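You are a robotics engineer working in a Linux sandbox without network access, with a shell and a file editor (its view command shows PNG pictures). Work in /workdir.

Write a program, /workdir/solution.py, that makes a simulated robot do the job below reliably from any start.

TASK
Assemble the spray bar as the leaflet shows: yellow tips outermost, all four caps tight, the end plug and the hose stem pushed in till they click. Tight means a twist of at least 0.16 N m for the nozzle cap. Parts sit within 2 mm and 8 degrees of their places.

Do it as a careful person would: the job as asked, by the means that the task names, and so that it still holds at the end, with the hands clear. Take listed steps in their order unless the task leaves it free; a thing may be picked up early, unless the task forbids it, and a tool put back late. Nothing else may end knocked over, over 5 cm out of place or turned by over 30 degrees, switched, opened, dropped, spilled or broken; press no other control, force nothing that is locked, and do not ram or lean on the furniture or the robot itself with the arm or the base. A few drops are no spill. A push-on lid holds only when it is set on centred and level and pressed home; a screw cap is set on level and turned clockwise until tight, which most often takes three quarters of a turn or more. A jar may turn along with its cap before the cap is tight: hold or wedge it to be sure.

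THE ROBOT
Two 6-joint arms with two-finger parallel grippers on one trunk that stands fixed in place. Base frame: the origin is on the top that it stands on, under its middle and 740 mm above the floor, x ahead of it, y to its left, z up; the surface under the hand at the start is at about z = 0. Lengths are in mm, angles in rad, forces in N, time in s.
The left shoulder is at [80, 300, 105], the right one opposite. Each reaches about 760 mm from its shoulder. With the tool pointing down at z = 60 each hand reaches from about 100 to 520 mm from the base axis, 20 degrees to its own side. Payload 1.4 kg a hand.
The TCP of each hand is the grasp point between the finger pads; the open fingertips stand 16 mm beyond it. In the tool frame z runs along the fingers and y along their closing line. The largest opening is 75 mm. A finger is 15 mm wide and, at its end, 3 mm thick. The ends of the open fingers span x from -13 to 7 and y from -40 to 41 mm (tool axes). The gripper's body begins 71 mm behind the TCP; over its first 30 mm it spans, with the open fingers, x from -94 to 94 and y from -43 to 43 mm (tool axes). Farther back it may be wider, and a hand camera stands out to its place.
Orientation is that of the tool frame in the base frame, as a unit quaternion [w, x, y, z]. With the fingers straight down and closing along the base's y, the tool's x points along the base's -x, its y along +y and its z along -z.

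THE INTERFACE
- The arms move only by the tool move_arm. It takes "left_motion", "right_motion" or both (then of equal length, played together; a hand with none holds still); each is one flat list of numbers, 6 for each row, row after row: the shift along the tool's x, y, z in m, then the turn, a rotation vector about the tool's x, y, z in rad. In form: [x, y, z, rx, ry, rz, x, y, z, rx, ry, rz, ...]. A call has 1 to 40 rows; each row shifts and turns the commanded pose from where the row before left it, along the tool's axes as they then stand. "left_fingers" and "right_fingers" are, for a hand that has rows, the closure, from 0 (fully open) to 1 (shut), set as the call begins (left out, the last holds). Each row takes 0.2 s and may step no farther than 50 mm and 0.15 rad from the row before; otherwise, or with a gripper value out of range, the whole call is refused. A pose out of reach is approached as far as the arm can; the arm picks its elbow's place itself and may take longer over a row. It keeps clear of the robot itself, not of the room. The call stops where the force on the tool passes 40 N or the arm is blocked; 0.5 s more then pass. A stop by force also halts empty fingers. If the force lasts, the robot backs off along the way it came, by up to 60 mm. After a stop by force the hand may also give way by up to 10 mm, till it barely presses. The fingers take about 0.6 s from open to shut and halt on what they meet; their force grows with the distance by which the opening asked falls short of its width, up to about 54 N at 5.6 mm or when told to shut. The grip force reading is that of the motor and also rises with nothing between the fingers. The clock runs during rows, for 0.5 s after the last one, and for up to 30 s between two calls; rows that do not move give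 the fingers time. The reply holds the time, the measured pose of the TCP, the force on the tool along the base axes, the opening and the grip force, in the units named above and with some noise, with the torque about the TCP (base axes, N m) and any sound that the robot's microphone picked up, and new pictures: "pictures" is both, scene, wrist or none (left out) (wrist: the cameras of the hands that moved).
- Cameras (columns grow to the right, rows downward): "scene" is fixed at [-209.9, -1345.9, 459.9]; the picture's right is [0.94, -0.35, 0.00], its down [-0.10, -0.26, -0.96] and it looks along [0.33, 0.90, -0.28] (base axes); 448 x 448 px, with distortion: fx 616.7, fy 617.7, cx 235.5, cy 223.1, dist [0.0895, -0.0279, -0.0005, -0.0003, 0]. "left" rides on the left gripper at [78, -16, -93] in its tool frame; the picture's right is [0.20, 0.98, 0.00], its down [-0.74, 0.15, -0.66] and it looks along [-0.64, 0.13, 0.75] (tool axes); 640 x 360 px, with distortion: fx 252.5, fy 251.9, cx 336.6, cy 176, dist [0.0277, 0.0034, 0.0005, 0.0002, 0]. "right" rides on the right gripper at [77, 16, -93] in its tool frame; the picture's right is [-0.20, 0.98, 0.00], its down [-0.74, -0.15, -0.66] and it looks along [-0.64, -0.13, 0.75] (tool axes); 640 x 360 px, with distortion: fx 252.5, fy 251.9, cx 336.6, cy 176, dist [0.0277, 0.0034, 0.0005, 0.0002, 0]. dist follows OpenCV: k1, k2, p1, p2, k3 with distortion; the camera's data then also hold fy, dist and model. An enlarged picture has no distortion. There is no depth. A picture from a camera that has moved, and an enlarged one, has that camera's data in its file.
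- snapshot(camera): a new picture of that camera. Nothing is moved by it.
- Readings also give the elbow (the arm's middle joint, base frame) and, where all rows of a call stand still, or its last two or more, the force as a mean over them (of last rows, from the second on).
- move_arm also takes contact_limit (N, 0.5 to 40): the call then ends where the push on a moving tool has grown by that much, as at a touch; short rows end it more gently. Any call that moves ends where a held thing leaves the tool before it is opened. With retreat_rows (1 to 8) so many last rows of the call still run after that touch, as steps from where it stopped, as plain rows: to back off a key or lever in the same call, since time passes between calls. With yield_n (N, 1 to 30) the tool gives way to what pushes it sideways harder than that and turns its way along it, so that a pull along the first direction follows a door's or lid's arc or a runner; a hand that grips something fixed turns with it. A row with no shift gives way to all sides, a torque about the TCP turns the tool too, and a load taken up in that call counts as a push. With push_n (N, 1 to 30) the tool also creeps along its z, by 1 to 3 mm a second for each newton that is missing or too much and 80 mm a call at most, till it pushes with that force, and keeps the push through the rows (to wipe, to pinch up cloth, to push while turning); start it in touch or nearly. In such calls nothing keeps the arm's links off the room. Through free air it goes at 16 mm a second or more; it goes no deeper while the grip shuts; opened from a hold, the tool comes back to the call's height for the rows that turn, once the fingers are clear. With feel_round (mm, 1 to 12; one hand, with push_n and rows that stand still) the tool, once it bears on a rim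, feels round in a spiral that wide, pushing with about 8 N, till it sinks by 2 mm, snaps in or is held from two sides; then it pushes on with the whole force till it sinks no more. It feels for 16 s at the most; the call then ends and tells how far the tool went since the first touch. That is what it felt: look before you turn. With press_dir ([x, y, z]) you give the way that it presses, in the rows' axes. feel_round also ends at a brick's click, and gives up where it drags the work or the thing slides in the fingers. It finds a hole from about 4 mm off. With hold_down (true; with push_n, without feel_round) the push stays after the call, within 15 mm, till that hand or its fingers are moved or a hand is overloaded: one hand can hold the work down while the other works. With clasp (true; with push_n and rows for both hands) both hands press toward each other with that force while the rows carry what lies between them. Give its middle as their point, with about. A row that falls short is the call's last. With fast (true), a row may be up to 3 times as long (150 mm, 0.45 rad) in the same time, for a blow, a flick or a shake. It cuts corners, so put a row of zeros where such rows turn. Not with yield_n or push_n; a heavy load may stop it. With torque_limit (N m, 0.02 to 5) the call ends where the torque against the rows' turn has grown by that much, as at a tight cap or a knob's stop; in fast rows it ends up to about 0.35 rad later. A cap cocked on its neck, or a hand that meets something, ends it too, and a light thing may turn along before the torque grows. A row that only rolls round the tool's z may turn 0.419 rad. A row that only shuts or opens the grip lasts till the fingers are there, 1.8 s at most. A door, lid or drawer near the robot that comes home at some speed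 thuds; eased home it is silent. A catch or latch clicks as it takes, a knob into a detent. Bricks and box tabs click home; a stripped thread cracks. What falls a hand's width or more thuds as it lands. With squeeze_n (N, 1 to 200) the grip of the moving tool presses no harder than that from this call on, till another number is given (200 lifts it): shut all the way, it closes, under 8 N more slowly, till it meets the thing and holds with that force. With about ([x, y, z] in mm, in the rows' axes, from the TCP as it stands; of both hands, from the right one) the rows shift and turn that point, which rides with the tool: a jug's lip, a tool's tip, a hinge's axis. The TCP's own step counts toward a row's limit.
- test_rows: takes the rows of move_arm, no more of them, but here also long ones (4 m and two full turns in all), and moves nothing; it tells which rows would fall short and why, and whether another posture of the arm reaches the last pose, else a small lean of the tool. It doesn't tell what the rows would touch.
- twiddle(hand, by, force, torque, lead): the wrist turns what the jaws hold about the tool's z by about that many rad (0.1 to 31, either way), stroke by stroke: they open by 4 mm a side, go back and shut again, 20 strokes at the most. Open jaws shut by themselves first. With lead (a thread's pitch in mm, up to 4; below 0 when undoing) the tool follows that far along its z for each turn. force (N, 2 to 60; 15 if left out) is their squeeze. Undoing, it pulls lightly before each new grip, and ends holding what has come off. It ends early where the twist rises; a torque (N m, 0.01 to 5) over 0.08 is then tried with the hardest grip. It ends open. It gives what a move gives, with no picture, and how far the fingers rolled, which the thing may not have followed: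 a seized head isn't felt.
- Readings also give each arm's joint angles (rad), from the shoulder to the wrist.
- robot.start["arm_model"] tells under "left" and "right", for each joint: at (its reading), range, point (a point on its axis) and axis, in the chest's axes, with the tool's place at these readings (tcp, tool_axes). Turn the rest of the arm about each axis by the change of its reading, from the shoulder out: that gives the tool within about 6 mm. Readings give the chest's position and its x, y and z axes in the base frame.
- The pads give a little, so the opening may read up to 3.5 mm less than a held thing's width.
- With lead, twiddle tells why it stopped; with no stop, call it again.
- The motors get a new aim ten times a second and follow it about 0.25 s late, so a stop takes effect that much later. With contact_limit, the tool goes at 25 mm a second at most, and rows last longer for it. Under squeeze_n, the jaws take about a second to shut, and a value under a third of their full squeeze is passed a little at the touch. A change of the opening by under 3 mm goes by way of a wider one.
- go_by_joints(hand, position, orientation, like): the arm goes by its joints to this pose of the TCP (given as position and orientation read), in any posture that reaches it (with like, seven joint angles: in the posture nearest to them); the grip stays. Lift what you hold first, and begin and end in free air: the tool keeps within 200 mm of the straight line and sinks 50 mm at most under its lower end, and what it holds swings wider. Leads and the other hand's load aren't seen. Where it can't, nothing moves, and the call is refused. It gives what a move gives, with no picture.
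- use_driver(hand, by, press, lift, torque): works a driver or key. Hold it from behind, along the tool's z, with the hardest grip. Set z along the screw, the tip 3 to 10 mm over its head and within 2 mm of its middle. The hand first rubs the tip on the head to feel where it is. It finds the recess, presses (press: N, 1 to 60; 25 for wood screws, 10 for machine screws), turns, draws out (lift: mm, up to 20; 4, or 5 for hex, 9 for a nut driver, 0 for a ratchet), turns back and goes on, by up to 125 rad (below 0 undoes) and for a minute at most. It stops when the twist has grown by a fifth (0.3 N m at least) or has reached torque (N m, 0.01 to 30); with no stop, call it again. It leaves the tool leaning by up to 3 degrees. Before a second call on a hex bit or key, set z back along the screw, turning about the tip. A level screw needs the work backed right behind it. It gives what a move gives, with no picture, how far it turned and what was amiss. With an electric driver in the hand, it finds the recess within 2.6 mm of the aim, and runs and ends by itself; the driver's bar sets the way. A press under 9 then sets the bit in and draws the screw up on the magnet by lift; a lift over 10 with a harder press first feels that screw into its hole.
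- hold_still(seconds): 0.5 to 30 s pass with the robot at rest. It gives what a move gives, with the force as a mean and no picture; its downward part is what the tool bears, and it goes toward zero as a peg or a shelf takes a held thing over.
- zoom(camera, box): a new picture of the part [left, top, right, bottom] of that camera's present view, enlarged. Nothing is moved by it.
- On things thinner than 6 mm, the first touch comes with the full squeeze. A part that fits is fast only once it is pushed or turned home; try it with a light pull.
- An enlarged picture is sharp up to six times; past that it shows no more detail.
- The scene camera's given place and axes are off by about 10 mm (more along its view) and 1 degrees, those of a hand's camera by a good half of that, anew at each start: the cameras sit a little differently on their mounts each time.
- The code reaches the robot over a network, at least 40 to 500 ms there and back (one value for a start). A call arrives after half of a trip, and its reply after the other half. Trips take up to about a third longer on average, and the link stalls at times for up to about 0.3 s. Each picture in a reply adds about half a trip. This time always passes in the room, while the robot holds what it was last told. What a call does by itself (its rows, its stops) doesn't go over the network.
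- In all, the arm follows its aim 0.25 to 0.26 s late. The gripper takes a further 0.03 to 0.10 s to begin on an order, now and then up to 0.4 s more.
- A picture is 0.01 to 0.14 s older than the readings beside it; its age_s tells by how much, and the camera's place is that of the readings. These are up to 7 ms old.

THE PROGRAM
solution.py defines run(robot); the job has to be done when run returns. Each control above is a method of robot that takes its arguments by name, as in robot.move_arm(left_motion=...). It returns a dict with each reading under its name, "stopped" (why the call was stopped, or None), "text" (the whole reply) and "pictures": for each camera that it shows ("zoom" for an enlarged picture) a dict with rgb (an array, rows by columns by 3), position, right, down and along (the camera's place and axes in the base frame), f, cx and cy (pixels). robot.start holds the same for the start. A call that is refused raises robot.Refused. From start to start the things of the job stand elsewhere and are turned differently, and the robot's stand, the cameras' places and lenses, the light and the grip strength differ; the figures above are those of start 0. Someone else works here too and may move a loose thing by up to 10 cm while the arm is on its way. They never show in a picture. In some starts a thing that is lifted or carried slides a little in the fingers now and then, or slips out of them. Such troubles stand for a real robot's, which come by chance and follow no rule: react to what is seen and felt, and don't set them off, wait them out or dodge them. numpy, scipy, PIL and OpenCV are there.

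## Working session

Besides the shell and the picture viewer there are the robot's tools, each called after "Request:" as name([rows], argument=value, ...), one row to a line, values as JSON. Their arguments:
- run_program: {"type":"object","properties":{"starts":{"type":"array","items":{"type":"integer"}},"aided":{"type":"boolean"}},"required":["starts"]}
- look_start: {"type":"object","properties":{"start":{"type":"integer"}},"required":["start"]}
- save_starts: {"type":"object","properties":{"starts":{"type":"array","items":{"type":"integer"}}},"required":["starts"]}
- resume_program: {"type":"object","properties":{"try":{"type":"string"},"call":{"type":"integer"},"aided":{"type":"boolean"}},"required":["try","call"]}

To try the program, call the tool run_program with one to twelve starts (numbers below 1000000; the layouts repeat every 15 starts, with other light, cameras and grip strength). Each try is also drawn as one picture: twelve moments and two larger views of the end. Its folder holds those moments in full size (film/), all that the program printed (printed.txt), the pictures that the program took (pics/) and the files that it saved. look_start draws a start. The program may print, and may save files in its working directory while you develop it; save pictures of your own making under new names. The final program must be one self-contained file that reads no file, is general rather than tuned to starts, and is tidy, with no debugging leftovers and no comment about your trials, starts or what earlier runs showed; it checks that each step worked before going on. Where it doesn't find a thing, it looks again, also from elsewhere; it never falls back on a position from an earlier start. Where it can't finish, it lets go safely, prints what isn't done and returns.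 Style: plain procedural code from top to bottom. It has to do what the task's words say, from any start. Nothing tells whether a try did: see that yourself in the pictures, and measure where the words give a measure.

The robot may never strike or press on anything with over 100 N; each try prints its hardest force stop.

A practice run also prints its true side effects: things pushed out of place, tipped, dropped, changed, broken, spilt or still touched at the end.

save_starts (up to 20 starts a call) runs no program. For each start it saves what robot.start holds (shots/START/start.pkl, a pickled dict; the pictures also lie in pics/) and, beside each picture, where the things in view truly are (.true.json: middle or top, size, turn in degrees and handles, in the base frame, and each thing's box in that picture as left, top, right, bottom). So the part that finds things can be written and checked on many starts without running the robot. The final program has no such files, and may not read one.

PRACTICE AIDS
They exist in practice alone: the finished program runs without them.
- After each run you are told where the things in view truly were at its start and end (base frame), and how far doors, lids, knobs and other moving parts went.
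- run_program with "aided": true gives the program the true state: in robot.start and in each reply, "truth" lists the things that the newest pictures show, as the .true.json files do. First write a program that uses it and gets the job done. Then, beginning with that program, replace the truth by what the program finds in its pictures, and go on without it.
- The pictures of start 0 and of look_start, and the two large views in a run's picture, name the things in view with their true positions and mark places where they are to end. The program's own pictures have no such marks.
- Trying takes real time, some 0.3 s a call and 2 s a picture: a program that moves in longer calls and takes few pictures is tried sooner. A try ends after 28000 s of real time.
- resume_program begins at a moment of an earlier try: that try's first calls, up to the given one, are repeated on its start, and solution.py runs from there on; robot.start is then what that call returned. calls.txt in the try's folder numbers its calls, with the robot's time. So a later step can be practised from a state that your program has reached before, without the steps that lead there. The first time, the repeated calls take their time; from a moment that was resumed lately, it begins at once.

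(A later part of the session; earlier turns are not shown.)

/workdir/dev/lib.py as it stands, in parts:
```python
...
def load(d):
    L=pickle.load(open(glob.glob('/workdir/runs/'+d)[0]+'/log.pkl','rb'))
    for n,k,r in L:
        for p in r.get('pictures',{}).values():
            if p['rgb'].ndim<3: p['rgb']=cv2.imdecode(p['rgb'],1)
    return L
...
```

```bash
cd /workdir; python dev/ports.py '030_*'; python dev/ports.py '031_*'
```

```text
030_start21 oran l 3.14 -1.43 w22.1 [ 0. 16. -1.] [-0.2 -0. -0.3] | 4 SNAP 7 2.5
030_start21 blue r 3.14 -1.42 w21.8 [  1. -21.   2.] [1.2 0. 0.1] | 4 SNAP 7 2.5
030_start22 oran l 3.14 -1.46 w21.9 [-1. 19.  1.] [-0.3 0. 0.4] | 4 SNAP 7 2.5
030_start22 blue r 0.0 1.47 w21.9 [  0. -17.   0.] [-0. 0. 0.6] | 4 SNAP 7 2.5
030_start37 oran l 3.14 -1.42 w21.9 [ 1. 18.  0.] [ 1.2 -0. | SNAP 4 2.5
030_start37 blue r 3.4 -1.42 w19.2 [ -2. -22.   1.] [-1.1 0. -0.6] | 4 7 10 13 0 7 12 0 10 17 4 7 10 13 0 7 12 0 10 17 4 SNAP 7 2.5
030_start41 oran l 6.02 1.72 w19.1 [ 0. 17.  0.] [ 0.3 -0. | 4 SNAP 7 2.5
030_start41 blue l 0.0 1.46 w22.1 [ -1. -16.   0.] [-0.6 0. 0.1] | 4 SNAP 7 2.5
030_start42 oran l 3.14 -1.43 w22.0 [-1. 18.  0.] [-0.5 0. -0.5] | 4 SNAP 7 2.5
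030_start42 blue r 3.4 -1.42 w19.1 [ -1. -21.   2.] [-0.2 0. 0.1] | 4 7 10 13 0 7 12 0 10 17 4 7 10 13 0 7 12 0 10 17 4 7 10 13 0 7 12 0 10 SNAP 17 POP 2.5 4 SNAP 7 2.5
030_start43 oran l 3.14 -1.41 w22.1 [ 0. 19.  0.] [ 0.1 0. | 4 SNAP 7 2.5
030_start43 blue r 3.14 -1.42 w21.6 [  0. -21.   1.] [0. 0. 0.3] | 4 SNAP 7 2.5
030_start48 oran l 2.88 -1.42 w20.3 [ 0. 18.  1.] [ 0.3 -0. | 4 7 SNAP 10 POP 2.5 SNAP 13 2.5
030_start48 blue r 0.0 0.99 w22.0 [  0. -15.   1.] [-0.2 0. -0.3] | 4 SNAP 7 2.5
030_start49 oran l 3.14 -1.42 w22.2 [-1. 17.  0.] [-0.3 -0. -0.7] | 4 SNAP 7 POP 2.5 SNAP 10 2.5
030_start49 blue r 3.14 -1.4 w21.6 [ -1. -21.   0.] [-0.4 -0. -0.6] | 4 SNAP 7 2.5
031_start21 oran l 3.14 -1.42 w21.8 [ 0. 19.  0.] [0.6 0. 0.4] | 4 SNAP 7 2.5
031_start21 blue r 3.14 -1.42 w21.5 [ -1. -23.   1.] [-0.6 -0. -0.3] | 4 SNAP 7 2.5
031_start37 oran l 3.14 -1.41 w21.9 [ 0. 18.  0.] [ 0.3 -0. | 4 SNAP 7 2.5
031_start37 blue r 0.0 1.47 w21.9 [ -1. -17.   1.] [-0.7 0. 0.1] | SNAP 4 2.5
031_start41 oran l 6.02 1.72 w20.2 [ 0. 17. -1.] [ 0. -0. | 4 SNAP 7 2.5
031_start41 blue r 3.14 -1.42 w21.9 [  0. -20.   0.] [ 0.2 -0. | 4 0 SNAP 7
031_start42 oran l 3.14 -1.42 w21.9 [ 0. 19.  1.] [ 0.4 -0. | SNAP 4 2.5
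031_start42 blue r 3.14 -1.22 w21.4 [  0. -21.  -1.] [ 0.1 -0. | 4 SNAP 7 2.5
031_start43 oran l 3.14 -1.41 w21.8 [ 0. 18. -1.] [-0.2 -0. -0.7] | SNAP 4 POP 2.5 SNAP 7 POP 2.5 SNAP 10 2.5
031_start43 blue r 3.14 -1.41 w21.6 [  0. -21.   1.] [0.5 0. 0.2] | 4 SNAP 7 2.5
031_start48 oran l 2.88 -1.42 w20.8 [ 0. 19.  1.] [ 0.6 -0. | 4 SNAP 7 2.5
031_start48 blue r 3.14 -1.42 w21.9 [ -1. -22.   1.] [-0.1 0. -0.1] | 4 SNAP 7 2.5
031_start49 oran l 3.14 -1.42 w22.0 [ 0. 17.  0.] [-0.2 -0. 0. | 4 SNAP 7 2.5
031_start49 blue r 3.14 -1.4 w22.1 [ -1. -21.   1.] [0. 0. 0.1] | 4 SNAP 7 2.5
031_start50 oran l 3.14 -1.42 w21.8 [ 0. 18.  0.] [0.4 0. 0.1] | SNAP 4 2.5
031_start50 blue r 3.14 -1.41 w22.0 [  0. -19.  -1.] [-0. -0. -0.3] | SNAP 4 2.5
```

```bash
cd /workdir; tail -n 32 runs/031_start41/notes.txt | cut -c1-200; cat > /tmp/a.py <<'E'
import pickle,numpy as np,glob
L=pickle.load(open(f'runs/031_start41/log.pkl','rb'))
for i in range(len(L)-12,len(L)):
    n,k,r=L[i]
    if n=='move_arm': print(i,r['right_joint angles'],r['right_position'],r['right_force'],r['right_width'],[(t['centre'],t['tilt']) for t in r.get('truth',[]) if 'hose stem' in t['name']])
E
python /tmp/a.py
```

```text
44   press 7 [ -0.6 -20.1   0.6] [-1.2 -0.4 -0.1] [0.7, 8.9, -0.5]
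45   press 2.5 [ -0.  -18.7   0.8] [-0.3 -0.4 -0. ] [-0.7, 3.8, -0.6]
48   seated True [ 0.  -1.   0.4] [('d plug', [340, 510, 40], 90)]
48 PLAN blue [332.   78.4  10.1] [1. 0. 0.] False 0.0
51  examined (array([358.9, 102. ,   8.8]), array([ 0.1, -1. ,  0. ]), 0.96) [('e stem', [365, 76, 10], 90)]
51 PLAN blue [358.9 102.    8.8] [ 0.1 -1.   0. ] (2.9, 'right', 3.14, -1.41, 'blue', array([332.6, 186.6,  40. ])) 1.2
55  examined None []
55 MISS
55 LOST None
76 green 4 [(array([262., 361.,  26.]), 11), (array([283., 150.,  25.]), 9), (array([265., 322.,  25.]), 9), (array([ 31., 582.,  28.]), 5)]
76 yellow 2 [(array([246., 258.,  11.]), 9), (array([138., 304.,  12.]), 7)]
76 red 2 [(array([157.,   1.,  11.]), 12), (array([229.,  65.,  11.]), 10)]
76 black 4 [(array([437.,  34.,  11.]), 10.0), (array([ 63., 112.,  11.]), 9.9), (array([ 89., 628.,  11.]), 9.8), (array([313., 450.,  11.]), 3.9), (array([-85.,  -2.,  11.]), 3.4)]
76 orange 0 []
76 blue 1 [(array([374.,  18.,   9.]), 9)]
76 PLAN blue [348.5  17.6   9.2] [1. 0. 0.] False 0.0
79  examined (array([375.7,  42.1,   9.5]), array([ 0., -1.,  0.]), 0.97) [('e stem', [382, 16, 10], 90)]
79 PLAN blue [375.7  42.1   9.5] [ 0. -1.  0.] (3.3, 'right', 3.14, -1.42, 'blue', array([332.6, 186.6,  40. ])) 1.1
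83  examined (array([372.1,  45. ,   8. ]), array([ 0., -1., -0.]), 0.95) [('e stem', [382, 16, 10], 90)]
85   pick miss [-0.3 -0.3  0.3]
87   at grip [ 0.7 -1.3  0. ]
88   gripped 21.9 26.0 [-6.  -0.   9.8]
92   held [ 1.1  0.4 -1.3] [ 0.   0.1 -1.1] 0.89 70
92   goal [330.7 186.8  41.3] 1.0 27 26
92   aside [ 0.7 -0.   7.6] gap 18.9 askew 0.4 facing 0.83
94   held [-0. -0. -0.] [0.  0.1 0. ] 0.89 69
94   goal [330.8 186.9  41.2] 1.0 32 1
94   aside [ 0.2 -0.   0.1] gap 5.4 askew 0.4 facing 0.83
96   press 4 [ 0.7 22.5  0.8] [ 1.  -0.2  0.1] [0.0, -4.1, -0.4]
97   press 0 [ 0.4 -0.6  0.1] [-0.2 -0.1 -0.3] [0.0, 1.5, 1.1]
98    >> ['heard: snap']
98   press 7 [0.7 3.5 1.6] [ 0.5 -0.2  0.1] [0.5, -3.9, 2.9]
88 [0.82, 0.705, 0.0, 1.257, 0.991, 1.431, -0.805] [377.2, 27.7, 23.7] [3.9, 3.7, -0.7] 21.9 [([381.0, 16.0, 10.0], 90)]
89 [0.822, 0.696, 0.0, 1.112, 1.155, 1.429, -0.805] [375.3, 27.8, 63.6] [-0.7, -0.1, -0.5] 21.9 [([380.0, 15.0, 50.0], 89)]
91 [1.112, 0.857, 0.0, 0.869, 1.07, 1.714, -0.52] [328.6, 141.8, 64.8] [-0.6, -2.9, -0.4] 21.9 [([340.0, 127.0, 48.0], 90)]
93 [1.126, 0.937, 0.0, 0.752, 1.107, 1.719, -0.513] [327.8, 155.8, 57.3] [-1.4, -2.9, -1.5] 21.9 [([340.0, 141.0, 40.0], 90)]
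95 [1.138, 1.1, 0.0, 0.438, 1.26, 1.723, -0.503] [328.4, 172.0, 58.3] [1.4, 4.1, 2.2] 21.9 [([340.0, 155.0, 40.0], 90)]
96 [1.143, 1.119, 0.0, 0.403, 1.258, 1.721, -0.497] [328.1, 178.0, 58.6] [0.0, -4.1, -0.4] 21.9 [([340.0, 160.0, 40.0], 90)]
97 [1.141, 1.141, 0.0, 0.358, 1.285, 1.724, -0.494] [328.5, 177.4, 58.6] [0.0, 1.5, 1.1] 21.9 [([340.0, 160.0, 39.0], 90)]
98 [1.145, 1.197, 0.0, 0.241, 1.335, 1.719, -0.497] [328.7, 181.3, 60.4] [0.5, -3.9, 2.9] 22.1 [([340.0, 161.0, 40.0], 90)]
99 [1.159, 1.199, 0.0, 0.237, 1.213, 1.686, -0.497] [328.3, 214.1, 66.3] [0.2, -0.3, -0.1] 34.8 [([340.0, 161.0, 40.0], 90)]
```

```bash
cd /workdir; ls; wc -l src/*.py; cat dev/build.sh; cat src/10_geometry.py src/50_motion.py
```

```text
dev
pics
runs
shots
solution.py
src
start0
   123 src/10_geometry.py
    87 src/20_shapes.py
   154 src/30_pictures.py
    33 src/35_spots.py
    55 src/40_calibration.py
   135 src/45_map.py
    96 src/50_motion.py
   153 src/55_room.py
    61 src/60_survey.py
   158 src/62_find.py
   152 src/65_identify.py
   245 src/70_plan.py
   206 src/75_handle.py
   311 src/80_fitting.py
   153 src/90_main.py
  2122 total
#!/bin/bash
# usage: build.sh [experiment.py]
cd /workdir; cat src/*.py > solution.py
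if [ -n "$1" ]; then cat dev/logger.py "$1" >> solution.py; fi
python -c "compile(open('/workdir/solution.py').read(),'s','exec')" && wc -l solution.py
import itertools

import cv2
import numpy as np
from scipy import ndimage
from scipy.spatial.transform import Rotation

# ---------------------------------------------------------------- geometry
# Lengths are in mm, angles in rad. A pose is a pair (position, 3 x 3 matrix of axes).

SIDE = {'left': 1, 'right': -1}
OTHER = {'left': 'right', 'right': 'left'}
UP = np.array([0., 0., 1.])
DOWN = np.diag([-1., 1., -1.])
HALF = np.pi / 2
JOINT_LOW = np.array([-2.583, -1.536, 0.035, -1.536, 0.035, -2.059])
JOINT_HIGH = np.array([2.583, 2.059, 3.054, 1.536, 3.107, 2.059])
UPPER_ARM, FOREARM, WRIST, HAND = 264.07, np.array([-60., 0., 245.]), 74., np.array([44., 0., 166.3])


def turn(vector):
    return cv2.Rodrigues(np.array(vector, float))[0]


def turn_vector(matrix):
    return Rotation.from_matrix(matrix).as_rotvec()


def rot_x(a):
    c, s = np.cos(a), np.sin(a)
    return np.array([[1, 0, 0], [0, c, -s], [0, s, c]])


def rot_y(a):
    c, s = np.cos(a), np.sin(a)
    return np.array([[c, 0, s], [0, 1, 0], [-s, 0, c]])


def rot_z(a):
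    c, s = np.cos(a), np.sin(a)
    return np.array([[c, -s, 0], [s, c, 0], [0, 0, 1]])


def norm(v):
    return float(np.linalg.norm(v))


def unit(v):
    return np.array(v, float) / norm(v)


def wrap(a, period=2 * np.pi):
    return (a + period / 2) % period - period / 2


def angle_between(a, b):
    return float(np.arccos(np.clip(unit(a) @ unit(b), -1, 1)))


def relative(frame, pose):
    """A pose in the axes of a frame."""
    return (pose[0] - frame[0]) @ frame[1], frame[1].T @ pose[1]


def holding_at(in_hand, position, axes):
    """The pose of the tool that puts what rides on it at this pose."""
    tool = axes @ in_hand[1].T
    return position - tool @ in_hand[0], tool


def tool_axes(yaw, lean=0.):
    """Fingers down, the camera looking toward yaw; lean swings the fingertips that way."""
    return rot_z(yaw) @ rot_y(-lean) @ DOWN


def arm_foot(hand):
    return np.array([60., 300. * SIDE[hand], 105.])


def arm_chain(hand, q):
    """Shoulder, elbow, the two wrist joints, the TCP and the tool's axes at the joint angles q."""
    swing, pitch = rot_z(q[0]), q[1] + q[2] + q[3]
    shoulder = arm_foot(hand) + swing @ [20., 0., 0.]
    elbow = shoulder + swing @ rot_y(q[1]) @ [0., 0., UPPER_ARM]
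    wrist = elbow + swing @ rot_y(q[1] + q[2]) @ FOREARM
    neck = wrist + swing @ rot_y(pitch) @ [0., 0., WRIST]
    axes = swing @ rot_y(pitch) @ rot_x(q[4] - HALF) @ rot_z(q[5])
    return shoulder, elbow, wrist, neck, neck + axes @ HAND, axes


def forward(hand, q):
    return arm_chain(hand, q)[4:]


def inverse(hand, position, axes, margin=0.):
    """Joint angles of a pose, or None if it is out of reach or within margin of a joint's end."""
    neck = position - axes @ HAND - arm_foot(hand)
    swing = np.arctan2(neck[1], neck[0])
    m = rot_z(-swing) @ axes
    pitch = np.arctan2(m[0, 2], m[2, 2]) % (2 * np.pi)
    out = np.hypot(neck[0], neck[1]) - 20 - WRIST * np.sin(pitch)
    high = neck[2] - WRIST * np.cos(pitch)
    fore = norm(FOREARM)
    k = (out * out + high * high - UPPER_ARM ** 2 - fore ** 2) / (2 * UPPER_ARM * fore)
    if abs(k) > 1:
        return None
    bend = np.arccos(k)
    q1 = np.arctan2(out, high) - np.arctan2(fore * np.sin(bend), UPPER_ARM + fore * k)
    q2 = bend + np.arctan2(-FOREARM[0], FOREARM[2])
    q = np.array([swing, q1, q2, pitch - q1 - q2, HALF - np.arcsin(np.clip(m[1, 2], -1, 1)),
                  np.arctan2(m[1, 0], m[1, 1])])
    return q if np.all(q > JOINT_LOW + margin) and np.all(q < JOINT_HIGH - margin) else None


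def mirrored(q):
    return np.array([-q[0], q[1], q[2], q[3], np.pi - q[4], -q[5]])


def read_pose(reply, hand):
    w, x, y, z = reply[hand + '_orientation']
    return np.array(reply[hand + '_position'], float), Rotation.from_quat([x, y, z, w]).as_matrix()




# ---------------------------------------------------------------- moving and looking

def move(job, **arguments):
    """Move the arms, keep the readings, and note whether a latch was last heard to take or to give."""
    job['reply'] = job['robot'].move_arm(**arguments)
    took, gave = (job['reply']['text'].rfind(sound) for sound in ('snap', 'pop'))
    if took != gave:
        job['clicked'] = took > gave
    return job['reply']


def joints_now(job, hand):
    return inverse(hand, *read_pose(job['reply'], hand), -1.)


def hand_pose(job, hand):
    return true_hand(hand, job['errors'][hand], joints_now(job, hand))


def joints_for(job, hand, position, axes, margin=0.02):
    """The readings at which the hand truly has that pose, or None if it is out of reach."""
    errors = job['errors'][hand]
    level = turn(np.r_[errors[TILT], 0]).T
    q = inverse(hand, arm_foot(hand) + level @ (position - errors[SHIFT] - arm_foot(hand)), level @ axes, -0.2)
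    if q is None:
        return None
    q = q - errors[:6]
    if np.any(q < JOINT_LOW + margin) or np.any(q > JOINT_HIGH - margin):
        return None
    return q - np.r_[0, errors[SAG]] * joint_lines(hand, q)[2]


def rows_along(hand, path):
    poses = [forward(hand, q) for q in path]
    rows = [np.r_[a[1].T @ (b[0] - a[0]) / 1000, turn_vector(a[1].T @ b[1])] for a, b in zip(poses, poses[1:])]
    return np.reshape(rows, (-1, 6))


def sweep(hand, start, end, count=1):
    """Joint angles from start to end, easing in and out, in steps that make allowed rows."""
    while True:
        share = np.linspace(0, 1, count + 1)[:, None]
        path = start + (end - start) * (0.5 * share + 0.25 - 0.25 * np.cos(np.pi * share))
        rows = rows_along(hand, path)
        excess = max(np.linalg.norm(rows[:, :3], axis=1).max() / 0.045, np.linalg.norm(rows[:, 3:], axis=1).max() / 0.14)
        if excess <= 1:
            return list(path)
        count = max(count + 1, int(count * excess))


def play(job, paths, rest=3, pictures='none', **options):
    """Take each hand along its joint angles, then let it come to rest."""
    rows = {hand: np.vstack([rows_along(hand, path), np.zeros((rest, 6))]) for hand, path in paths.items()}
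    count = max(map(len, rows.values()))
    for first in range(0, count, 40):
        motions = {hand + '_motion': np.vstack([r, np.zeros((count - len(r), 6))])[first:first + 40].ravel().tolist()
                   for hand, r in rows.items()}
        reply = move(job, pictures=pictures if first + 40 >= count else 'none', **motions, **options)
        if reply['stopped']:
            break
    return reply


def given_pose(picture):
    axes = np.array([picture['right'], picture['down'], picture['along']], float).T
    return np.array(picture['position'], float), Rotation.from_matrix(axes).as_matrix()


def view_of(job, hand, picture, white=None):
    """A picture, white-balanced, with the true pose of the camera that took it."""
    q = inverse(hand, *holding_at(job['mount'][hand], *given_pose(picture)), -1.)
    white = white_of(picture['rgb']) if white is None else white
    view = dict(hand=hand, q=q, slopes=camera_slopes(hand, q), white=white, cache={}, size=picture['rgb'].shape[:2],
                rgb=picture['rgb'].astype(np.float32) * np.float32(0.6 / white),
                f=np.array([picture['f'], picture.get('fy', picture['f'])], float),
                centre=np.array([picture['cx'], picture['cy']], float), dist=np.array(picture.get('dist', np.zeros(5)), float))
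    settle_views(job['errors'], [view])
    return view


def camera_now(job, hand):
    place, axes = true_camera(hand, job['errors'][hand], joints_now(job, hand))
    return dict(job['lens'][hand], place=place, axes=axes)


def close_up(job, hand, points, border=6.):
    """An enlarged view of these points, with a border in mm around them."""
    camera = camera_now(job, hand)
    pixels = project(camera, points)
    half = np.ptp(pixels, axis=0) / 2 + border * camera['f'][0] / norm(np.mean(points, 0) - camera['place'])
    half = np.clip(max(half[0], half[1] * 16 / 9), 54, 320) * np.array([1, 9 / 16])
    middle = np.clip((pixels.min(0) + pixels.max(0)) / 2, half, [640, 360] - half)
    reply = job['robot'].zoom(camera=hand, box=[int(round(v)) for v in np.r_[middle - half, middle + half]])
    return view_of(job, hand, reply['pictures']['zoom'], camera['white'])
```

```bash
cd /workdir; cat src/70_plan.py src/80_fitting.py
```

```text
# ---------------------------------------------------------------- planning a grip
# A grip is the pose of the tool in the part's frame: a spin about the part's axis and a lean about the closing line.
# A goal is the pose that a part is to take, the way out of it, and how far along that way the part enters.

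# Where along the part the fingers hold it, its width there, and how far toward its leading end they may reach.
HOLD = {'filter': (26., 17.5, 23.), 'ring': (26., 17.5, -9.), 'tip': (15., 12., 11.), 'flange': (7.4, 17.5, -9.),
        'cap': (13., 30., 6.), 'plug': (24., 23., 16.), 'stem': (24., 23., 16.)}
FINGER_END = np.array([(5.4, 0, 16), (-6.3, 0, 16), (-13.8, 0, 6)])
SPINS = np.arange(24) * np.pi / 12
USUAL_LEAN = 0.15
BETWEEN_ARMS = np.array([200., 0., 0.])


def hold_of(part, lean):
    """Fingers that lean far hold a filter right across its ring, a tip by its flange; this only serves to move it."""
    if part['kind'] == 'filter' and abs(lean) > 0.6:
        return 'ring'
    return 'flange' if part['kind'] == 'tip' and not -0.75 < lean < 1.6 else part['kind']


def tool_on(part, spin, lean, floor=1.5):
    """The pose of the tool that holds the part where it now is, the fingertips at least floor mm over the table."""
    along, width, limit = HOLD[hold_of(part, lean)]
    axes = tool_axes(spin, lean)
    position = along * UP - axes @ [0., 0., 11.]
    position += UP * max(0., limit - (FINGER_END @ axes.T + position)[:, 2].min())
    position, axes = part['position'] + part['axes'] @ position, part['axes'] @ axes
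    corners = np.vstack([FINGER_END + [0, side * (width / 2 + 6), 0] for side in (-1, 1)])
    return position + UP * max(0., ground_under(part) + floor - (corners @ axes.T + position)[:, 2].min()), axes


def in_hand_for(part, spin, lean):
    return relative(tool_on(part, spin, lean), (part['position'], part['axes'] @ rot_z(spin)))


def wing_angle(part, spin):
    """How far a grip is turned from the one that has a cap's wings midway between the fingers."""
    return abs(wrap(spin, np.pi)) if part['kind'] == 'cap' and part['known'] else 0.


def opening_for(part, spin, lean):
    return max(HOLD[hold_of(part, lean)][1], 42 * np.sin(wing_angle(part, spin) + 0.1)) + 12.


def grip_cost(part, spin, lean):
    """What speaks against a grip in itself: a cap's wings in the way, or a hold with the very fingertips."""
    position, axes = in_hand_for(part, spin, lean)
    depth = 16 - (position + HOLD[hold_of(part, lean)][0] * axes[:, 2])[2]
    wings = np.interp(wing_angle(part, spin), (0, 0.55, 0.8, 1.3, HALF), (0, 0.55, 6, 6, 4))
    return wings + 0.6 * max(0., 4 - depth) ** 2 * (not is_upright(part))


def clears_body(job, hand, path):
    """Whether the robot's body and its other arm leave this arm room along these joint angles."""
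    rows = rows_along(hand, path[:-1:len(path) // 35 + 1] + path[-1:])
    return 'would meet' not in job['robot'].test_rows(**{hand + '_motion': rows.ravel().tolist()})['text']


def is_allowed(job, hand, position, axes):
    """Whether the hand may take a pose; close to the robot's body only the robot can tell."""
    if position[0] > 125 and norm((position - arm_foot(hand))[:2]) > 190:
        return True
    park(job, OTHER[hand])
    q = joints_for(job, hand, position, axes)
    if clears_body(job, hand, way_to(job, hand, q, 0.)):
        return True
    job['refused'][hand].append(q)
    return False


def column_cost(job, solids, hand, poses, balls, least):
    """What speaks against taking the tool through these poses; infinite if it is out of reach or too tight."""
    if (balls[:, :3] @ poses[0][1][2] + poses[0][0][2] - 1.36 * balls[:, 3]).min() < -3:
        return np.inf
    path, gap, above_table = [], np.inf, [column[1:] for column in solids]
    for position, axes in poses:
        path.append(joints_for(job, hand, position, axes, 0.035))
        if path[-1] is None:
            return np.inf
    if any(np.abs(path[0] - q).max() < 0.08 for q in job['refused'][hand]):
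        return np.inf
    for q in path:
        gap = min(gap, arm_clearance(job, above_table, hand, q, balls))
        if gap < least:
            return np.inf
    room_left = min(np.minimum(q - JOINT_LOW, JOINT_HIGH - q).min() for q in path)
    return 4 * np.exp(-gap / 3) + np.exp(-gap / 12) + np.exp(-room_left / 0.06) + 2 * np.exp(-path[0][2] / 0.4)


def misses_near(job, point):
    return [axes for place, axes in job['misses'] if norm((place - point)[:2]) < 25]


def sight_cost(job, solids, hand, pose, point):
    """What speaks against looking at a point from this pose: things in the way, and failures from there before."""
    camera = pose[0] + pose[1] @ CAMERA_PLACE[hand]
    line = point + np.outer(np.arange(14, 110, 6), unit(camera - point))
    failures = sum(np.exp(-norm(turn_vector(axes.T @ pose[1])) / 0.5) for axes in misses_near(job, point))
    gap = distances(solids, line).min()
    return 2 * max(0., 1 - gap / 7) + 1.5 * max(0., -gap) + 3 * failures


def best_pick(job, solids, hand, part, lean, least):
    """The cost and spin of the best grip with that lean."""
    options = []
    for spin in SPINS:
        axes = part['axes'] @ tool_axes(spin, lean)
        if axes[2, 2] > -0.6 or abs(axes[2, 1]) > 0.52:
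            continue
        position = tool_on(part, spin, lean)[0] - min(0., ground_under(part)) * UP
        column = [(position + rise * UP, axes) for rise in (0, 12, 25, 45)]
        cost = column_cost(job, solids, hand, column, hand_balls(hand, opening_for(part, spin, lean)), least)
        if cost < np.inf:
            cost += 3 * abs(axes[2, 1]) + grip_cost(part, spin, lean)
            cost += sight_cost(job, solids, hand, (position + 15 * UP, axes), middle_of(part) + 4 * UP)
            options.append((cost, spin, column[0]))
    return next((option[:2] for option in sorted(options) if is_allowed(job, hand, *option[2])), (np.inf, 0.))


def setting_poses(goal, in_hand, spin):
    """The tool's poses from just short of the part's seat back to where it waits before going in."""
    return [holding_at(in_hand, goal['position'] + back * goal['out'], goal['axes'] @ rot_z(spin))
            for back in (2, goal['entry'] + 5, goal['entry'] + 18)]


def best_setting(job, solids, hand, kind, goal, in_hand, least):
    """The cost and spin of the best way to set a held part at its goal.

    It is hard to line up a part that the camera sees end-on, or whose goal shows only between narrow fingers."""
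    balls, best = hand_balls(hand, HOLD[kind][1] + 8), (np.inf, 0.)
    for spin in SPINS:
        poses = setting_poses(goal, in_hand, spin)
        roll = abs(poses[0][1][2, 1])
        if poses[0][1][2, 2] > -0.25 or roll > 0.52 or 2 * roll > best[0]:
            continue
        cost = 2 * roll + column_cost(job, solids, hand, poses, balls, least)
        if cost < best[0]:
            cost += sight_cost(job, solids, hand, poses[1], goal['position'] + (goal['entry'] + 4) * goal['out'])
            best = min(best, (cost, spin))
    end_on = np.exp(-(angle_between(CAMERA_PLACE[hand] - in_hand[0], in_hand[1][:, 2]) / 0.33) ** 2)
    narrow = HOLD[kind][1] < 20 and in_hand[1][0, 2] > 0.55
    return best[0] + (10 * end_on + 7 * narrow) * (goal['place'] is not None), best[1]


def leans_for(part):
    """The leans worth trying, each with its cost, the cheapest first."""
    if is_upright(part):
        return [(3 * abs(lean - USUAL_LEAN), lean) for lean in (USUAL_LEAN, 0.3, 0., 0.45, -0.2, 0.6)]
    tilt = angle_between(part['axes'][:, 2], UP)
    return sorted((2 * abs(lean - USUAL_LEAN), wrap(lean + side * tilt)) for side in (-1, 1)
                  for lean in (USUAL_LEAN, 0.35, 0.55, 0.7, 0.8, -0.1, -0.3, -0.45, -0.58))


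def plan_move(job, part, goals, least):
    """The cheapest way for one hand to take the part to one of the goals."""
    solids, best = room(job, part), dict(cost=np.inf)
    for lean_cost, lean in leans_for(part):
        for hand in SIDE:
            if lean_cost + 1 >= best['cost'] or hold_of(part, lean) == 'flange':
                continue
            cost, spin = best_pick(job, solids, hand, part, lean, least)
            for goal in goals:
                total = lean_cost + cost + norm(goal['position'] - part['position']) / 200
                if total + 0.5 < best['cost']:
                    total += best_setting(job, solids, hand, part['kind'], goal, in_hand_for(part, spin, lean), least)[0]
                    best = min(best, dict(cost=total, hand=hand, spin=spin, lean=lean, goal=goal), key=lambda p: p['cost'])
    return best


def table_goals(job, part, tilt, near):
    """Poses at this tilt on free parts of the table, those nearest to a point first."""
    spots = np.array([(x, y, 12.) for x in range(130, 460, 40) for y in range(-420, 421, 40)])
    gaps = distances([column[1:] for column in room(job, part)], spots).min(0)
    chosen = []
    for spot in sorted(spots[gaps > 42], key=lambda spot: norm(spot - near)):
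        if all(norm(spot - other) > 60 for other in chosen):
            chosen.append(spot)
            for axes in attitudes_at(tilt, 12):
                position = (spot - axes[:, 2] * LENGTH[part['kind']] / 2) * [1, 1, 0] - lowest_point(part['kind'], axes) * UP
                yield dict(place=None, position=position, axes=axes, out=UP, entry=10.)


def halfway(part, goal):
    """A point between a part, its goal and where both arms reach best."""
    return (part['position'] + goal['position'] + BETWEEN_ARMS) / 3


def plan_relay(job, part, goals, least):
    """The cheapest way to lay the part where a second grip takes it to a goal, or else nearer to both arms."""
    solids, kind = room(job, part), part['kind']
    rests = min(RESTING_TILTS[kind], key=lambda tilt: abs(np.cos(tilt) - part['axes'][2, 2]))
    tilt = min(rests, 2.)
    model = dict(part, position=-lowest_point(kind, rot_y(tilt)) * UP, axes=rot_y(tilt), known=False)
    firsts, seconds = [], []
    for hand in SIDE:
        picks = [(best_pick(job, solids, hand, part, lean, least), cost, lean) for cost, lean in leans_for(part)]
        picks = sorted((cost + pick[0], hand, pick[1], lean) for pick, cost, lean in picks if pick[0] < np.inf)
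        firsts += picks if rests > tilt else picks[:2]
        grips = [(cost, lean, in_hand_for(dict(model, axes=np.eye(3)), 0., lean))
                 for cost, lean in leans_for(model) if hold_of(part, lean) != 'flange']
        seconds += sorted((cost + min(best_setting(job, solids, hand, kind, goal, in_hand, least)[0] for goal in goals), hand, lean)
                          for cost, lean, in_hand in grips)[:4]
    best, found = dict(cost=np.inf), 0
    for goal in table_goals(job, part, tilt, halfway(part, goals[0])):
        there = dict(model, position=goal['position'], axes=goal['axes'])
        onward = min([cost + best_pick(job, solids, hand, there, lean, least)[0] for cost, hand, lean in seconds if cost < np.inf]
                     + [30 + norm(goal['position'] - BETWEEN_ARMS) / 30])
        for cost, hand, spin, lean in firsts:
            if cost + onward < best['cost']:
                cost += onward + best_setting(job, solids, hand, kind, goal, in_hand_for(part, spin, lean), least)[0]
                best = min(best, dict(cost=cost, hand=hand, spin=spin, lean=lean, goal=goal), key=lambda p: p['cost'])
        found += best['cost'] < 30
        if found > (60 if tilt else 5):
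            break
    return best


def plan_for(job, part, goals):
    """The plan for a part: straight to a goal where that is easy, else by way of the table; None if there is none."""
    if part['kind'] == 'filter' and not is_upright(part):
        # Held from the side, it would skid off its socket: stand it up first.
        goals = list(itertools.islice(table_goals(job, part, 0., halfway(part, goals[0])), 6)) or goals
    best = dict(cost=np.inf)
    for least in (2., 0., -2.):
        best = min(best, plan_move(job, part, goals, least), key=lambda plan: plan['cost'])
        if best['cost'] > 11 and part['known']:
            best = min(best, plan_relay(job, part, goals, least), key=lambda plan: plan['cost'])
        if best['cost'] < 11:
            break
    return best if best['cost'] < np.inf else None


def viewpoint(job, part):
    """The hand and pose from which the part is best seen."""
    solids, options = room(job), []
    for hand, spin, lean, back in itertools.product(SIDE, SPINS, (USUAL_LEAN, 0.5, 0.85), (0., 50.)):
        axes = tool_axes(spin, lean)
        pose = middle_of(part) + axes @ [back, 0., -58. - back], axes
        cost = back / 25 + 2 * lean + column_cost(job, solids, hand, [pose], hand_balls(hand, 50.), 6.)
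        if cost < np.inf:
            options.append((cost + sight_cost(job, solids, hand, pose, middle_of(part) + 4 * UP), hand, pose))
    options.sort(key=lambda option: option[0])
    return next(((hand, pose) for _, hand, pose in options if is_allowed(job, hand, *pose)), None)


# ---------------------------------------------------------------- fitting a part to the bar

PORT_DEPTH = 12.1     # how deep a plug or stem sits once it has clicked
CAP_TWIST = 0.4       # N m; well above the 0.16 that counts as tight
LEAST_TURN = 3.3 * np.pi    # a cap takes two turns; one that resists much earlier is not down
STIFFNESS = np.array([80., 80., 80., 10., 10., 10.])    # of the joints, N m per rad
LIGHT_PUSH = 2.5      # N; a latch gives at the least pull, so this push stays on till the fingers are open
TOO_NEAR = {'blue': 2., 'orange': 0.6}    # from the front only part of a port's ring shows, and it looks nearer
WIDE = 58.            # an opening that clears the wings of a cap


def goal_for(job, kind, place):
    """The seat of a part; mouth is how far above the seat the socket or port ends, match how well it was seen so far."""
    origin, axes = job['bar']
    mouth, entry = {'filter': (22., 22.), 'tip': (-2., 6.), 'cap': (2.5, 25.5)}.get(kind, (PORT_DEPTH, PORT_DEPTH))
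    if place in PORT_PLACES:
        out = axes @ [0, np.sign(PORT_PLACES[place][1]), 0]
        position, attitude = origin + axes @ PORT_PLACES[place] - mouth * out, pointing(out)
    else:
        out, position, attitude = UP, origin + axes @ SOCKET_PLACES[place] - mouth * UP, np.eye(3)
    return dict(kind=kind, place=place, position=position, mapped=position, axes=attitude, out=out, mouth=mouth,
                entry=entry, match=0.)


def seat_layers(goal, facing):
    """The outlines that mark a seat, in its own frame; facing is the cosine of the angle that it is seen from.

    From the side, a port's ring is partly behind its own pipe and a socket's thread looks slimmer."""
    mouth = goal['mouth']
    if goal['place'] in PORT_PLACES:
        pipe = [([(PORT_PIPE if facing < -0.04 else PORT_NOSE) + mouth * UP], 'brass', 1, 0)]
        return [([PORT + mouth * UP], goal['place'], 0, mouth + 1)] + (pipe if facing < 0.6 else [])
    crest, shaded = (11.78, -1.) if facing > 0.35 else (11.6, 0.5)
    thread = round_piece((10.9, 0), (11.42, -0.5), (crest, -1.8), (crest, -9.5))
    layers = [([thread + mouth * UP, SOCKET_NECK + mouth * UP], 'brass', mouth - 15, mouth + 1)]
    if goal['kind'] != 'filter':
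        layers.append(([FILTER_RING + (mouth - 22) * UP], 'green', mouth + shaded, mouth + 9))
    if goal['kind'] == 'cap':
        colour = 'yellow' if goal['place'] in (0, 3) else 'red'
        layers.append(([piece + (mouth + 2) * UP for piece in SHAPE['tip'][1:]], colour, mouth + 7, mouth + 24))
    return layers


def look_at_both(job, hand, goal):
    """One picture of the held part and its goal: the view, the part's pose and what hides the goal; or None."""
    part = job['held'][hand]
    target = placed([shape[0] for shape, *_ in seat_layers(goal, 1.)], goal['position'], goal['axes'])
    view = view_past(job, hand, np.vstack(placed(SHAPE[part['kind']], *held_pose(job, hand)) + target), 6.,
                     goal['position'] + goal['entry'] * goal['out'], part)
    if not measure_held(job, view, part):
        return None
    pose = held_pose(job, hand, view['q'])
    return view, pose, placed(SHAPE[part['kind']], *pose) + own_fingers(job, view)


def fit_seat(view, goal, position, shift_sd, reach, hiding):
    layers = seat_layers(goal, unit(view['place'] - position - goal['mouth'] * goal['out']) @ goal['out'])
    fit = fit_shape(view, layers, position, goal['axes'], shift_sd, 0.001, reach, hiding)
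    fit['layers'] = layers  # DEV
    return fit


def is_clear(fit):
    return fit['match'] > 0.6 and fit['seen'] > 12


def update_seat(view, goal, hiding):
    """Measure where the seat is; until it has been seen well, it is also sought round about."""
    fits = [fit_seat(view, goal, goal['position'], 2., 4., hiding)]
    if goal['match'] < 0.8:
        for offset in itertools.product((-8, -4, 0, 4, 8), repeat=2):
            fits.append(fit_seat(view, goal, goal['position'] + view['axes'][:, :2] @ offset, 2., 3., hiding))
    fit = max(fits, key=lambda fit: fit['match'] * fit['seen'] * (norm(fit['position'] - goal['mapped']) < 14))
    show(view, 'goal', [(fit['layers'], fit)], hiding)  # DEV
    note('  goal', fit['position'], round(fit['match'], 2), round(fit['seen']), len(fits))  # DEV
    if is_clear(fit) and norm(fit['position'] - goal['mapped']) < 14:
        goal.update(position=fit['position'], match=max(fit['match'], goal['match']))


def line_up(job, hand, goal, aim):
    """Bring the held part onto the goal's axis, or aim mm off it toward the camera, just before it enters.

    Returns how far it then is from its seat, or None if that fails."""
    out, wait = goal['out'], goal['entry'] + 5
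    for tries_left in range(5, -1, -1):
        seen = is_holding(job, hand) and look_at_both(job, hand, goal)
        if not seen:
            return None
        view, pose, hiding = seen
        update_seat(view, goal, hiding)
        if not goal['match'] and tries_left < 5:
            return None
        toward = unit(view['place'] - goal['position'])
        offset = aim - TOO_NEAR.get(goal['place'], 0.) * (toward @ out > 0.45)
        target = goal['position'] + offset * unit(toward - (toward @ out) * out)
        distance = (pose[0] - target) @ out
        aside, askew = pose[0] - target - distance * out, np.cross(pose[1][:, 2], out)
        note('  aside', aside, 'gap', round(distance - goal['entry'], 1), 'askew', round(np.degrees(norm(askew)), 1), 'facing', round(toward @ out, 2))  # DEV
        slack = 1. if tries_left > 2 else 1.8
        if goal['match'] and norm(aside) < 0.8 * slack and norm(askew) < 0.03 * slack and distance < wait + 4 * slack:
            return distance
        position, axes = hand_pose(job, hand)
        ahead = target + (wait if goal['match'] else wait + 6) * out
        approach(job, hand, ahead + turn(askew) @ (position - pose[0]), turn(askew) @ axes, -out)
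    return None


def draw_back(job, hand, start, out):
    """Draw the held part out until the hand is level with where it started."""
    for _ in range(3):
        short = (start - hand_pose(job, hand)[0]) @ out
        if short > 1 and is_holding(job, hand):
            shift_by(job, hand, (short + 4) * out, 3.)


def set_in(job, hand, goal, distance):
    """Lower the lined-up part into its socket; if it sticks or skids aside, lift it again. Tells whether it is down."""
    start, left = hand_pose(job, hand)[0], distance
    for _ in range(4):
        shift_by(job, hand, -(left + 2) * UP, 2.5)
        moved = hand_pose(job, hand)[0] - start
        before, left, skidded = left, distance + moved[2], norm(moved[:2]) > 8
        note('  set in', round(left, 1), moved, job['reply'][hand + '_force'])  # DEV
        if skidded or job['reply']['stopped'] or not 1.2 < left < min(goal['entry'] - 2, before - 0.7):
            break
    if skidded or left > 3:
        draw_back(job, hand, start, UP)
        return False
    return is_holding(job, hand)


def push(job, hand, aim, start, way, force):
    """Push the held part along the line from the pose start with that force; returns the joints' new aim.

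    Merely aiming farther on would bend the soft wrist and cock the part, so each joint leads by its own give."""
    position = start[0] + way * ((hand_pose(job, hand)[0] - start[0]) @ way)
    q = joints_for(job, hand, position, start[1], -0.2)
    if q is None:
        return aim
    (points, lines, _), (tcp, axes) = joint_lines(hand, q), forward(hand, q)
    torque = np.cross(lines, tcp + axes @ job['held'][hand]['in hand'][0] - points) @ way * force / 1000
    lead = np.clip(q + torque / STIFFNESS, JOINT_LOW + 0.02, JOINT_HIGH - 0.02)
    reply = play(job, {hand: sweep(hand, aim, lead, 4)})
    note('  press', force, hand_pose(job, hand)[0] - start[0], np.degrees(turn_vector(hand_pose(job, hand)[1] @ start[1].T)), job['reply'][hand + '_force'])  # DEV
    return joints_now(job, hand) if reply['stopped'] else lead


def click_in(job, hand, goal, distance):
    """Push the lined-up plug or stem in till it clicks; if it doesn't, draw it out again. Tells whether it clicked.

    Where it jams, the hand relaxes, lets the port straighten it and pushes anew."""
    out, start, job['clicked'] = goal['out'], hand_pose(job, hand), False
    path = line_to(job, hand, start[0] - (distance - 1) * out, start[1], 2.5)
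    play(job, {hand: path})
    aim, line = path[-1], start
    for force in (4, 7, 10, 13, 0, 7, 12, 0, 10, 17):
        line = line if force else hand_pose(job, hand)
        aim = push(job, hand, aim, line, -out, force)
        if job['clicked']:
            aim = push(job, hand, aim, line, -out, LIGHT_PUSH)
        if job['clicked'] or not is_holding(job, hand):
            return job['clicked']
        if force >= 10 and distance + (hand_pose(job, hand)[0] - start[0]) @ out > 3:
            break
    play(job, {hand: sweep(hand, aim, joints_now(job, hand), 5)})
    draw_back(job, hand, start[0], out)
    return False


def insert(job, hand, goal):
    """Bring the held part into its seat, with new tries a little to either side; tell whether it is in."""
    for aim in (0., 1.3, -1.3):
        distance = line_up(job, hand, goal, aim)
        if distance is None:
            return False
        if (click_in if goal['place'] in PORT_PLACES else set_in)(job, hand, goal, distance):
            return True
    return False


def seen_at_seat(job, hand, part, goal):
    """Measure where the part stays once it is let go, if need be from elsewhere; tell whether it was seen."""
    found = refit(job, hand, part, 0.5 + 2.5 * np.abs(goal['out']))
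    if not found:
        note_miss(job, hand, middle_of(part))
        start, elsewhere = hand_pose(job, hand), viewpoint(job, part)
        if elsewhere and travel(job, elsewhere[0], *elsewhere[1], -UP, 50.):
            found = refit(job, elsewhere[0], part)
            travel(job, hand, *start, -UP, HOLD[part['kind']][1] + 12)
    note('  seated', found, part['position'] - goal['position'], truth_near(job, middle_of(part)))  # DEV
    return found


def take_back(job, hand, part, goal):
    """Grip the part that was just let go and draw it out of its seat again; tell whether it is in the hand."""
    position, axes = holding_at(part['in hand'], part['position'], part['axes'])
    approach(job, hand, position + RISE * UP, axes, -UP)
    shift_by(job, hand, position - hand_pose(job, hand)[0], 3.)
    if close_on(job, hand, part, 30):
        shift_by(job, hand, (goal['entry'] + 10) * goal['out'], 3.)
    return is_holding(job, hand)


# ---------------------------------------------------------------- screwing a cap down

def outward(hand, point):
    """The heading from an arm's foot to a point: the middle of the range that the hand can turn through there."""
    return np.arctan2(*(point - arm_foot(hand))[1::-1])


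def heading_of(hand, point, axes):
    """The heading of a tool, counted from outward."""
    return wrap(np.arctan2(-axes[0, 1], axes[1, 1]) - outward(hand, point))


def turn_round(job, hand, cap, pose, heading, opening, **options):
    """Turn the hand, which is to have this pose, about the cap's axis to a heading or as far as there is room."""
    centre, solids, balls = cap['position'], room(job, cap), hand_balls(hand, opening)
    angle = heading - heading_of(hand, centre, pose[1])
    path = [joints_now(job, hand)]
    for a in np.linspace(0, angle, int(abs(angle) / 0.12) + 2)[1:]:
        q = joints_for(job, hand, centre + rot_z(a) @ (pose[0] - centre), rot_z(a) @ pose[1], 0.05)
        if q is None or arm_clearance(job, solids, hand, q, balls) < -2:
            break
        path += sweep(hand, path[-1], q)[1:]
    return play(job, {hand: path}, **options) if len(path) > 1 else job['reply']


def stroke(job, hand, cap):
    """Turn the held cap clockwise as far as the wrist goes, and open; tell whether the cap resisted."""
    position, axes = hand_pose(job, hand)
    first, resisted = heading_of(hand, cap['position'], axes), False
    if first > 0.1 - HALF:
        reply = turn_round(job, hand, cap, (position - UP, axes), -HALF, HOLD['cap'][1], torque_limit=CAP_TWIST)
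        resisted = 'torque' in (reply['stopped'] or '')
    turned = first - heading_of(hand, cap['position'], hand_pose(job, hand)[1])
    cap.update(axes=rot_z(-turned) @ cap['axes'], turned=cap['turned'] + turned)
    note('  stroke', round(np.degrees(turned)), resisted, job['reply'][hand + '_moment'], job['reply'][hand + '_force'], job['reply'][hand + '_width'], job['reply']['stopped'])  # DEV
    set_fingers(job, hand, WIDE)
    job['held'][hand] = None
    return resisted


def round_cap(cap, hand, heading):
    """The pose of the tool round a cap on its socket."""
    return tool_on(dict(cap, axes=np.eye(3)), outward(hand, cap['position']) + heading, USUAL_LEAN)


def swing_to(job, hand, cap, heading):
    """Turn the open hand round the cap to a heading."""
    now = heading_of(hand, cap['position'], hand_pose(job, hand)[1])
    turn_round(job, hand, cap, round_cap(cap, hand, now), heading, WIDE)


def grip_again(job, hand, cap):
    """Swing back and grip the cap between its wings; tell whether it is held."""
    wings = np.arctan2(cap['axes'][1, 0], cap['axes'][0, 0]) - outward(hand, cap['position'])
    heading = wrap(wings - 0.3, np.pi) + 0.3
    swing_to(job, hand, cap, heading)
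    for tries_left in range(2, -1, -1):
        refit(job, hand, cap)
        wings = np.arctan2(cap['axes'][1, 0], cap['axes'][0, 0]) - outward(hand, cap['position'])
        position, axes = round_cap(cap, hand, heading + wrap(wings - heading, np.pi) / 2)
        miss = position - hand_pose(job, hand)[0]
        note('  regrip', cap['position'], miss, round(np.degrees(wrap(wings - heading, np.pi))))  # DEV
        if not tries_left or norm(miss) < 2.5:
            break
        play(job, {hand: line_to(job, hand, position, axes, 3.)})
    return close_on(job, hand, cap, 200)


def reach_round(job, hand, cap):
    """Bring an open hand round the cap on its socket; tell whether it got there."""
    position, axes = round_cap(cap, hand, 0.)
    if not travel(job, hand, position + 32 * UP, axes, -UP, WIDE):
        return False
    refit(job, hand, cap)
    play(job, {hand: line_to(job, hand, *round_cap(cap, hand, 0.), 4.)})
    return True


def tighten(job, hand, cap):
    """Turn the cap stroke by stroke until it is down and resists, then leave it; tell whether it does."""
    tight = False
    for _ in range(9):
        if grip_again(job, hand, cap):
            tight = stroke(job, hand, cap) and cap['turned'] > LEAST_TURN
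        else:
            set_fingers(job, hand, WIDE)
            job['held'][hand] = None
        if tight:
            break
    swing_to(job, hand, cap, 0.)
    shift_by(job, hand, 38 * UP)
    refit(job, hand, cap)
    note('  cap done', tight, round(np.degrees(cap['turned'])), cap['position'], truth_near(job, middle_of(cap)))  # DEV
    return tight


def screw_down(job, hand, cap):
    """Screw down the cap that was just set on, best with the nearer hand held upright; tell whether it is tight."""
    nearer, cap['turned'] = 'left' if cap['position'][1] > 0 else 'right', 0.
    stroke(job, hand, cap)
    if hand == nearer and abs(hand_pose(job, hand)[1][2, 2]) > 0.93:
        if tighten(job, hand, cap):
            return True
    else:
        shift_by(job, hand, 38 * UP)
    return any(reach_round(job, other, cap) and tighten(job, other, cap) for other in (nearer, OTHER[nearer]))
```

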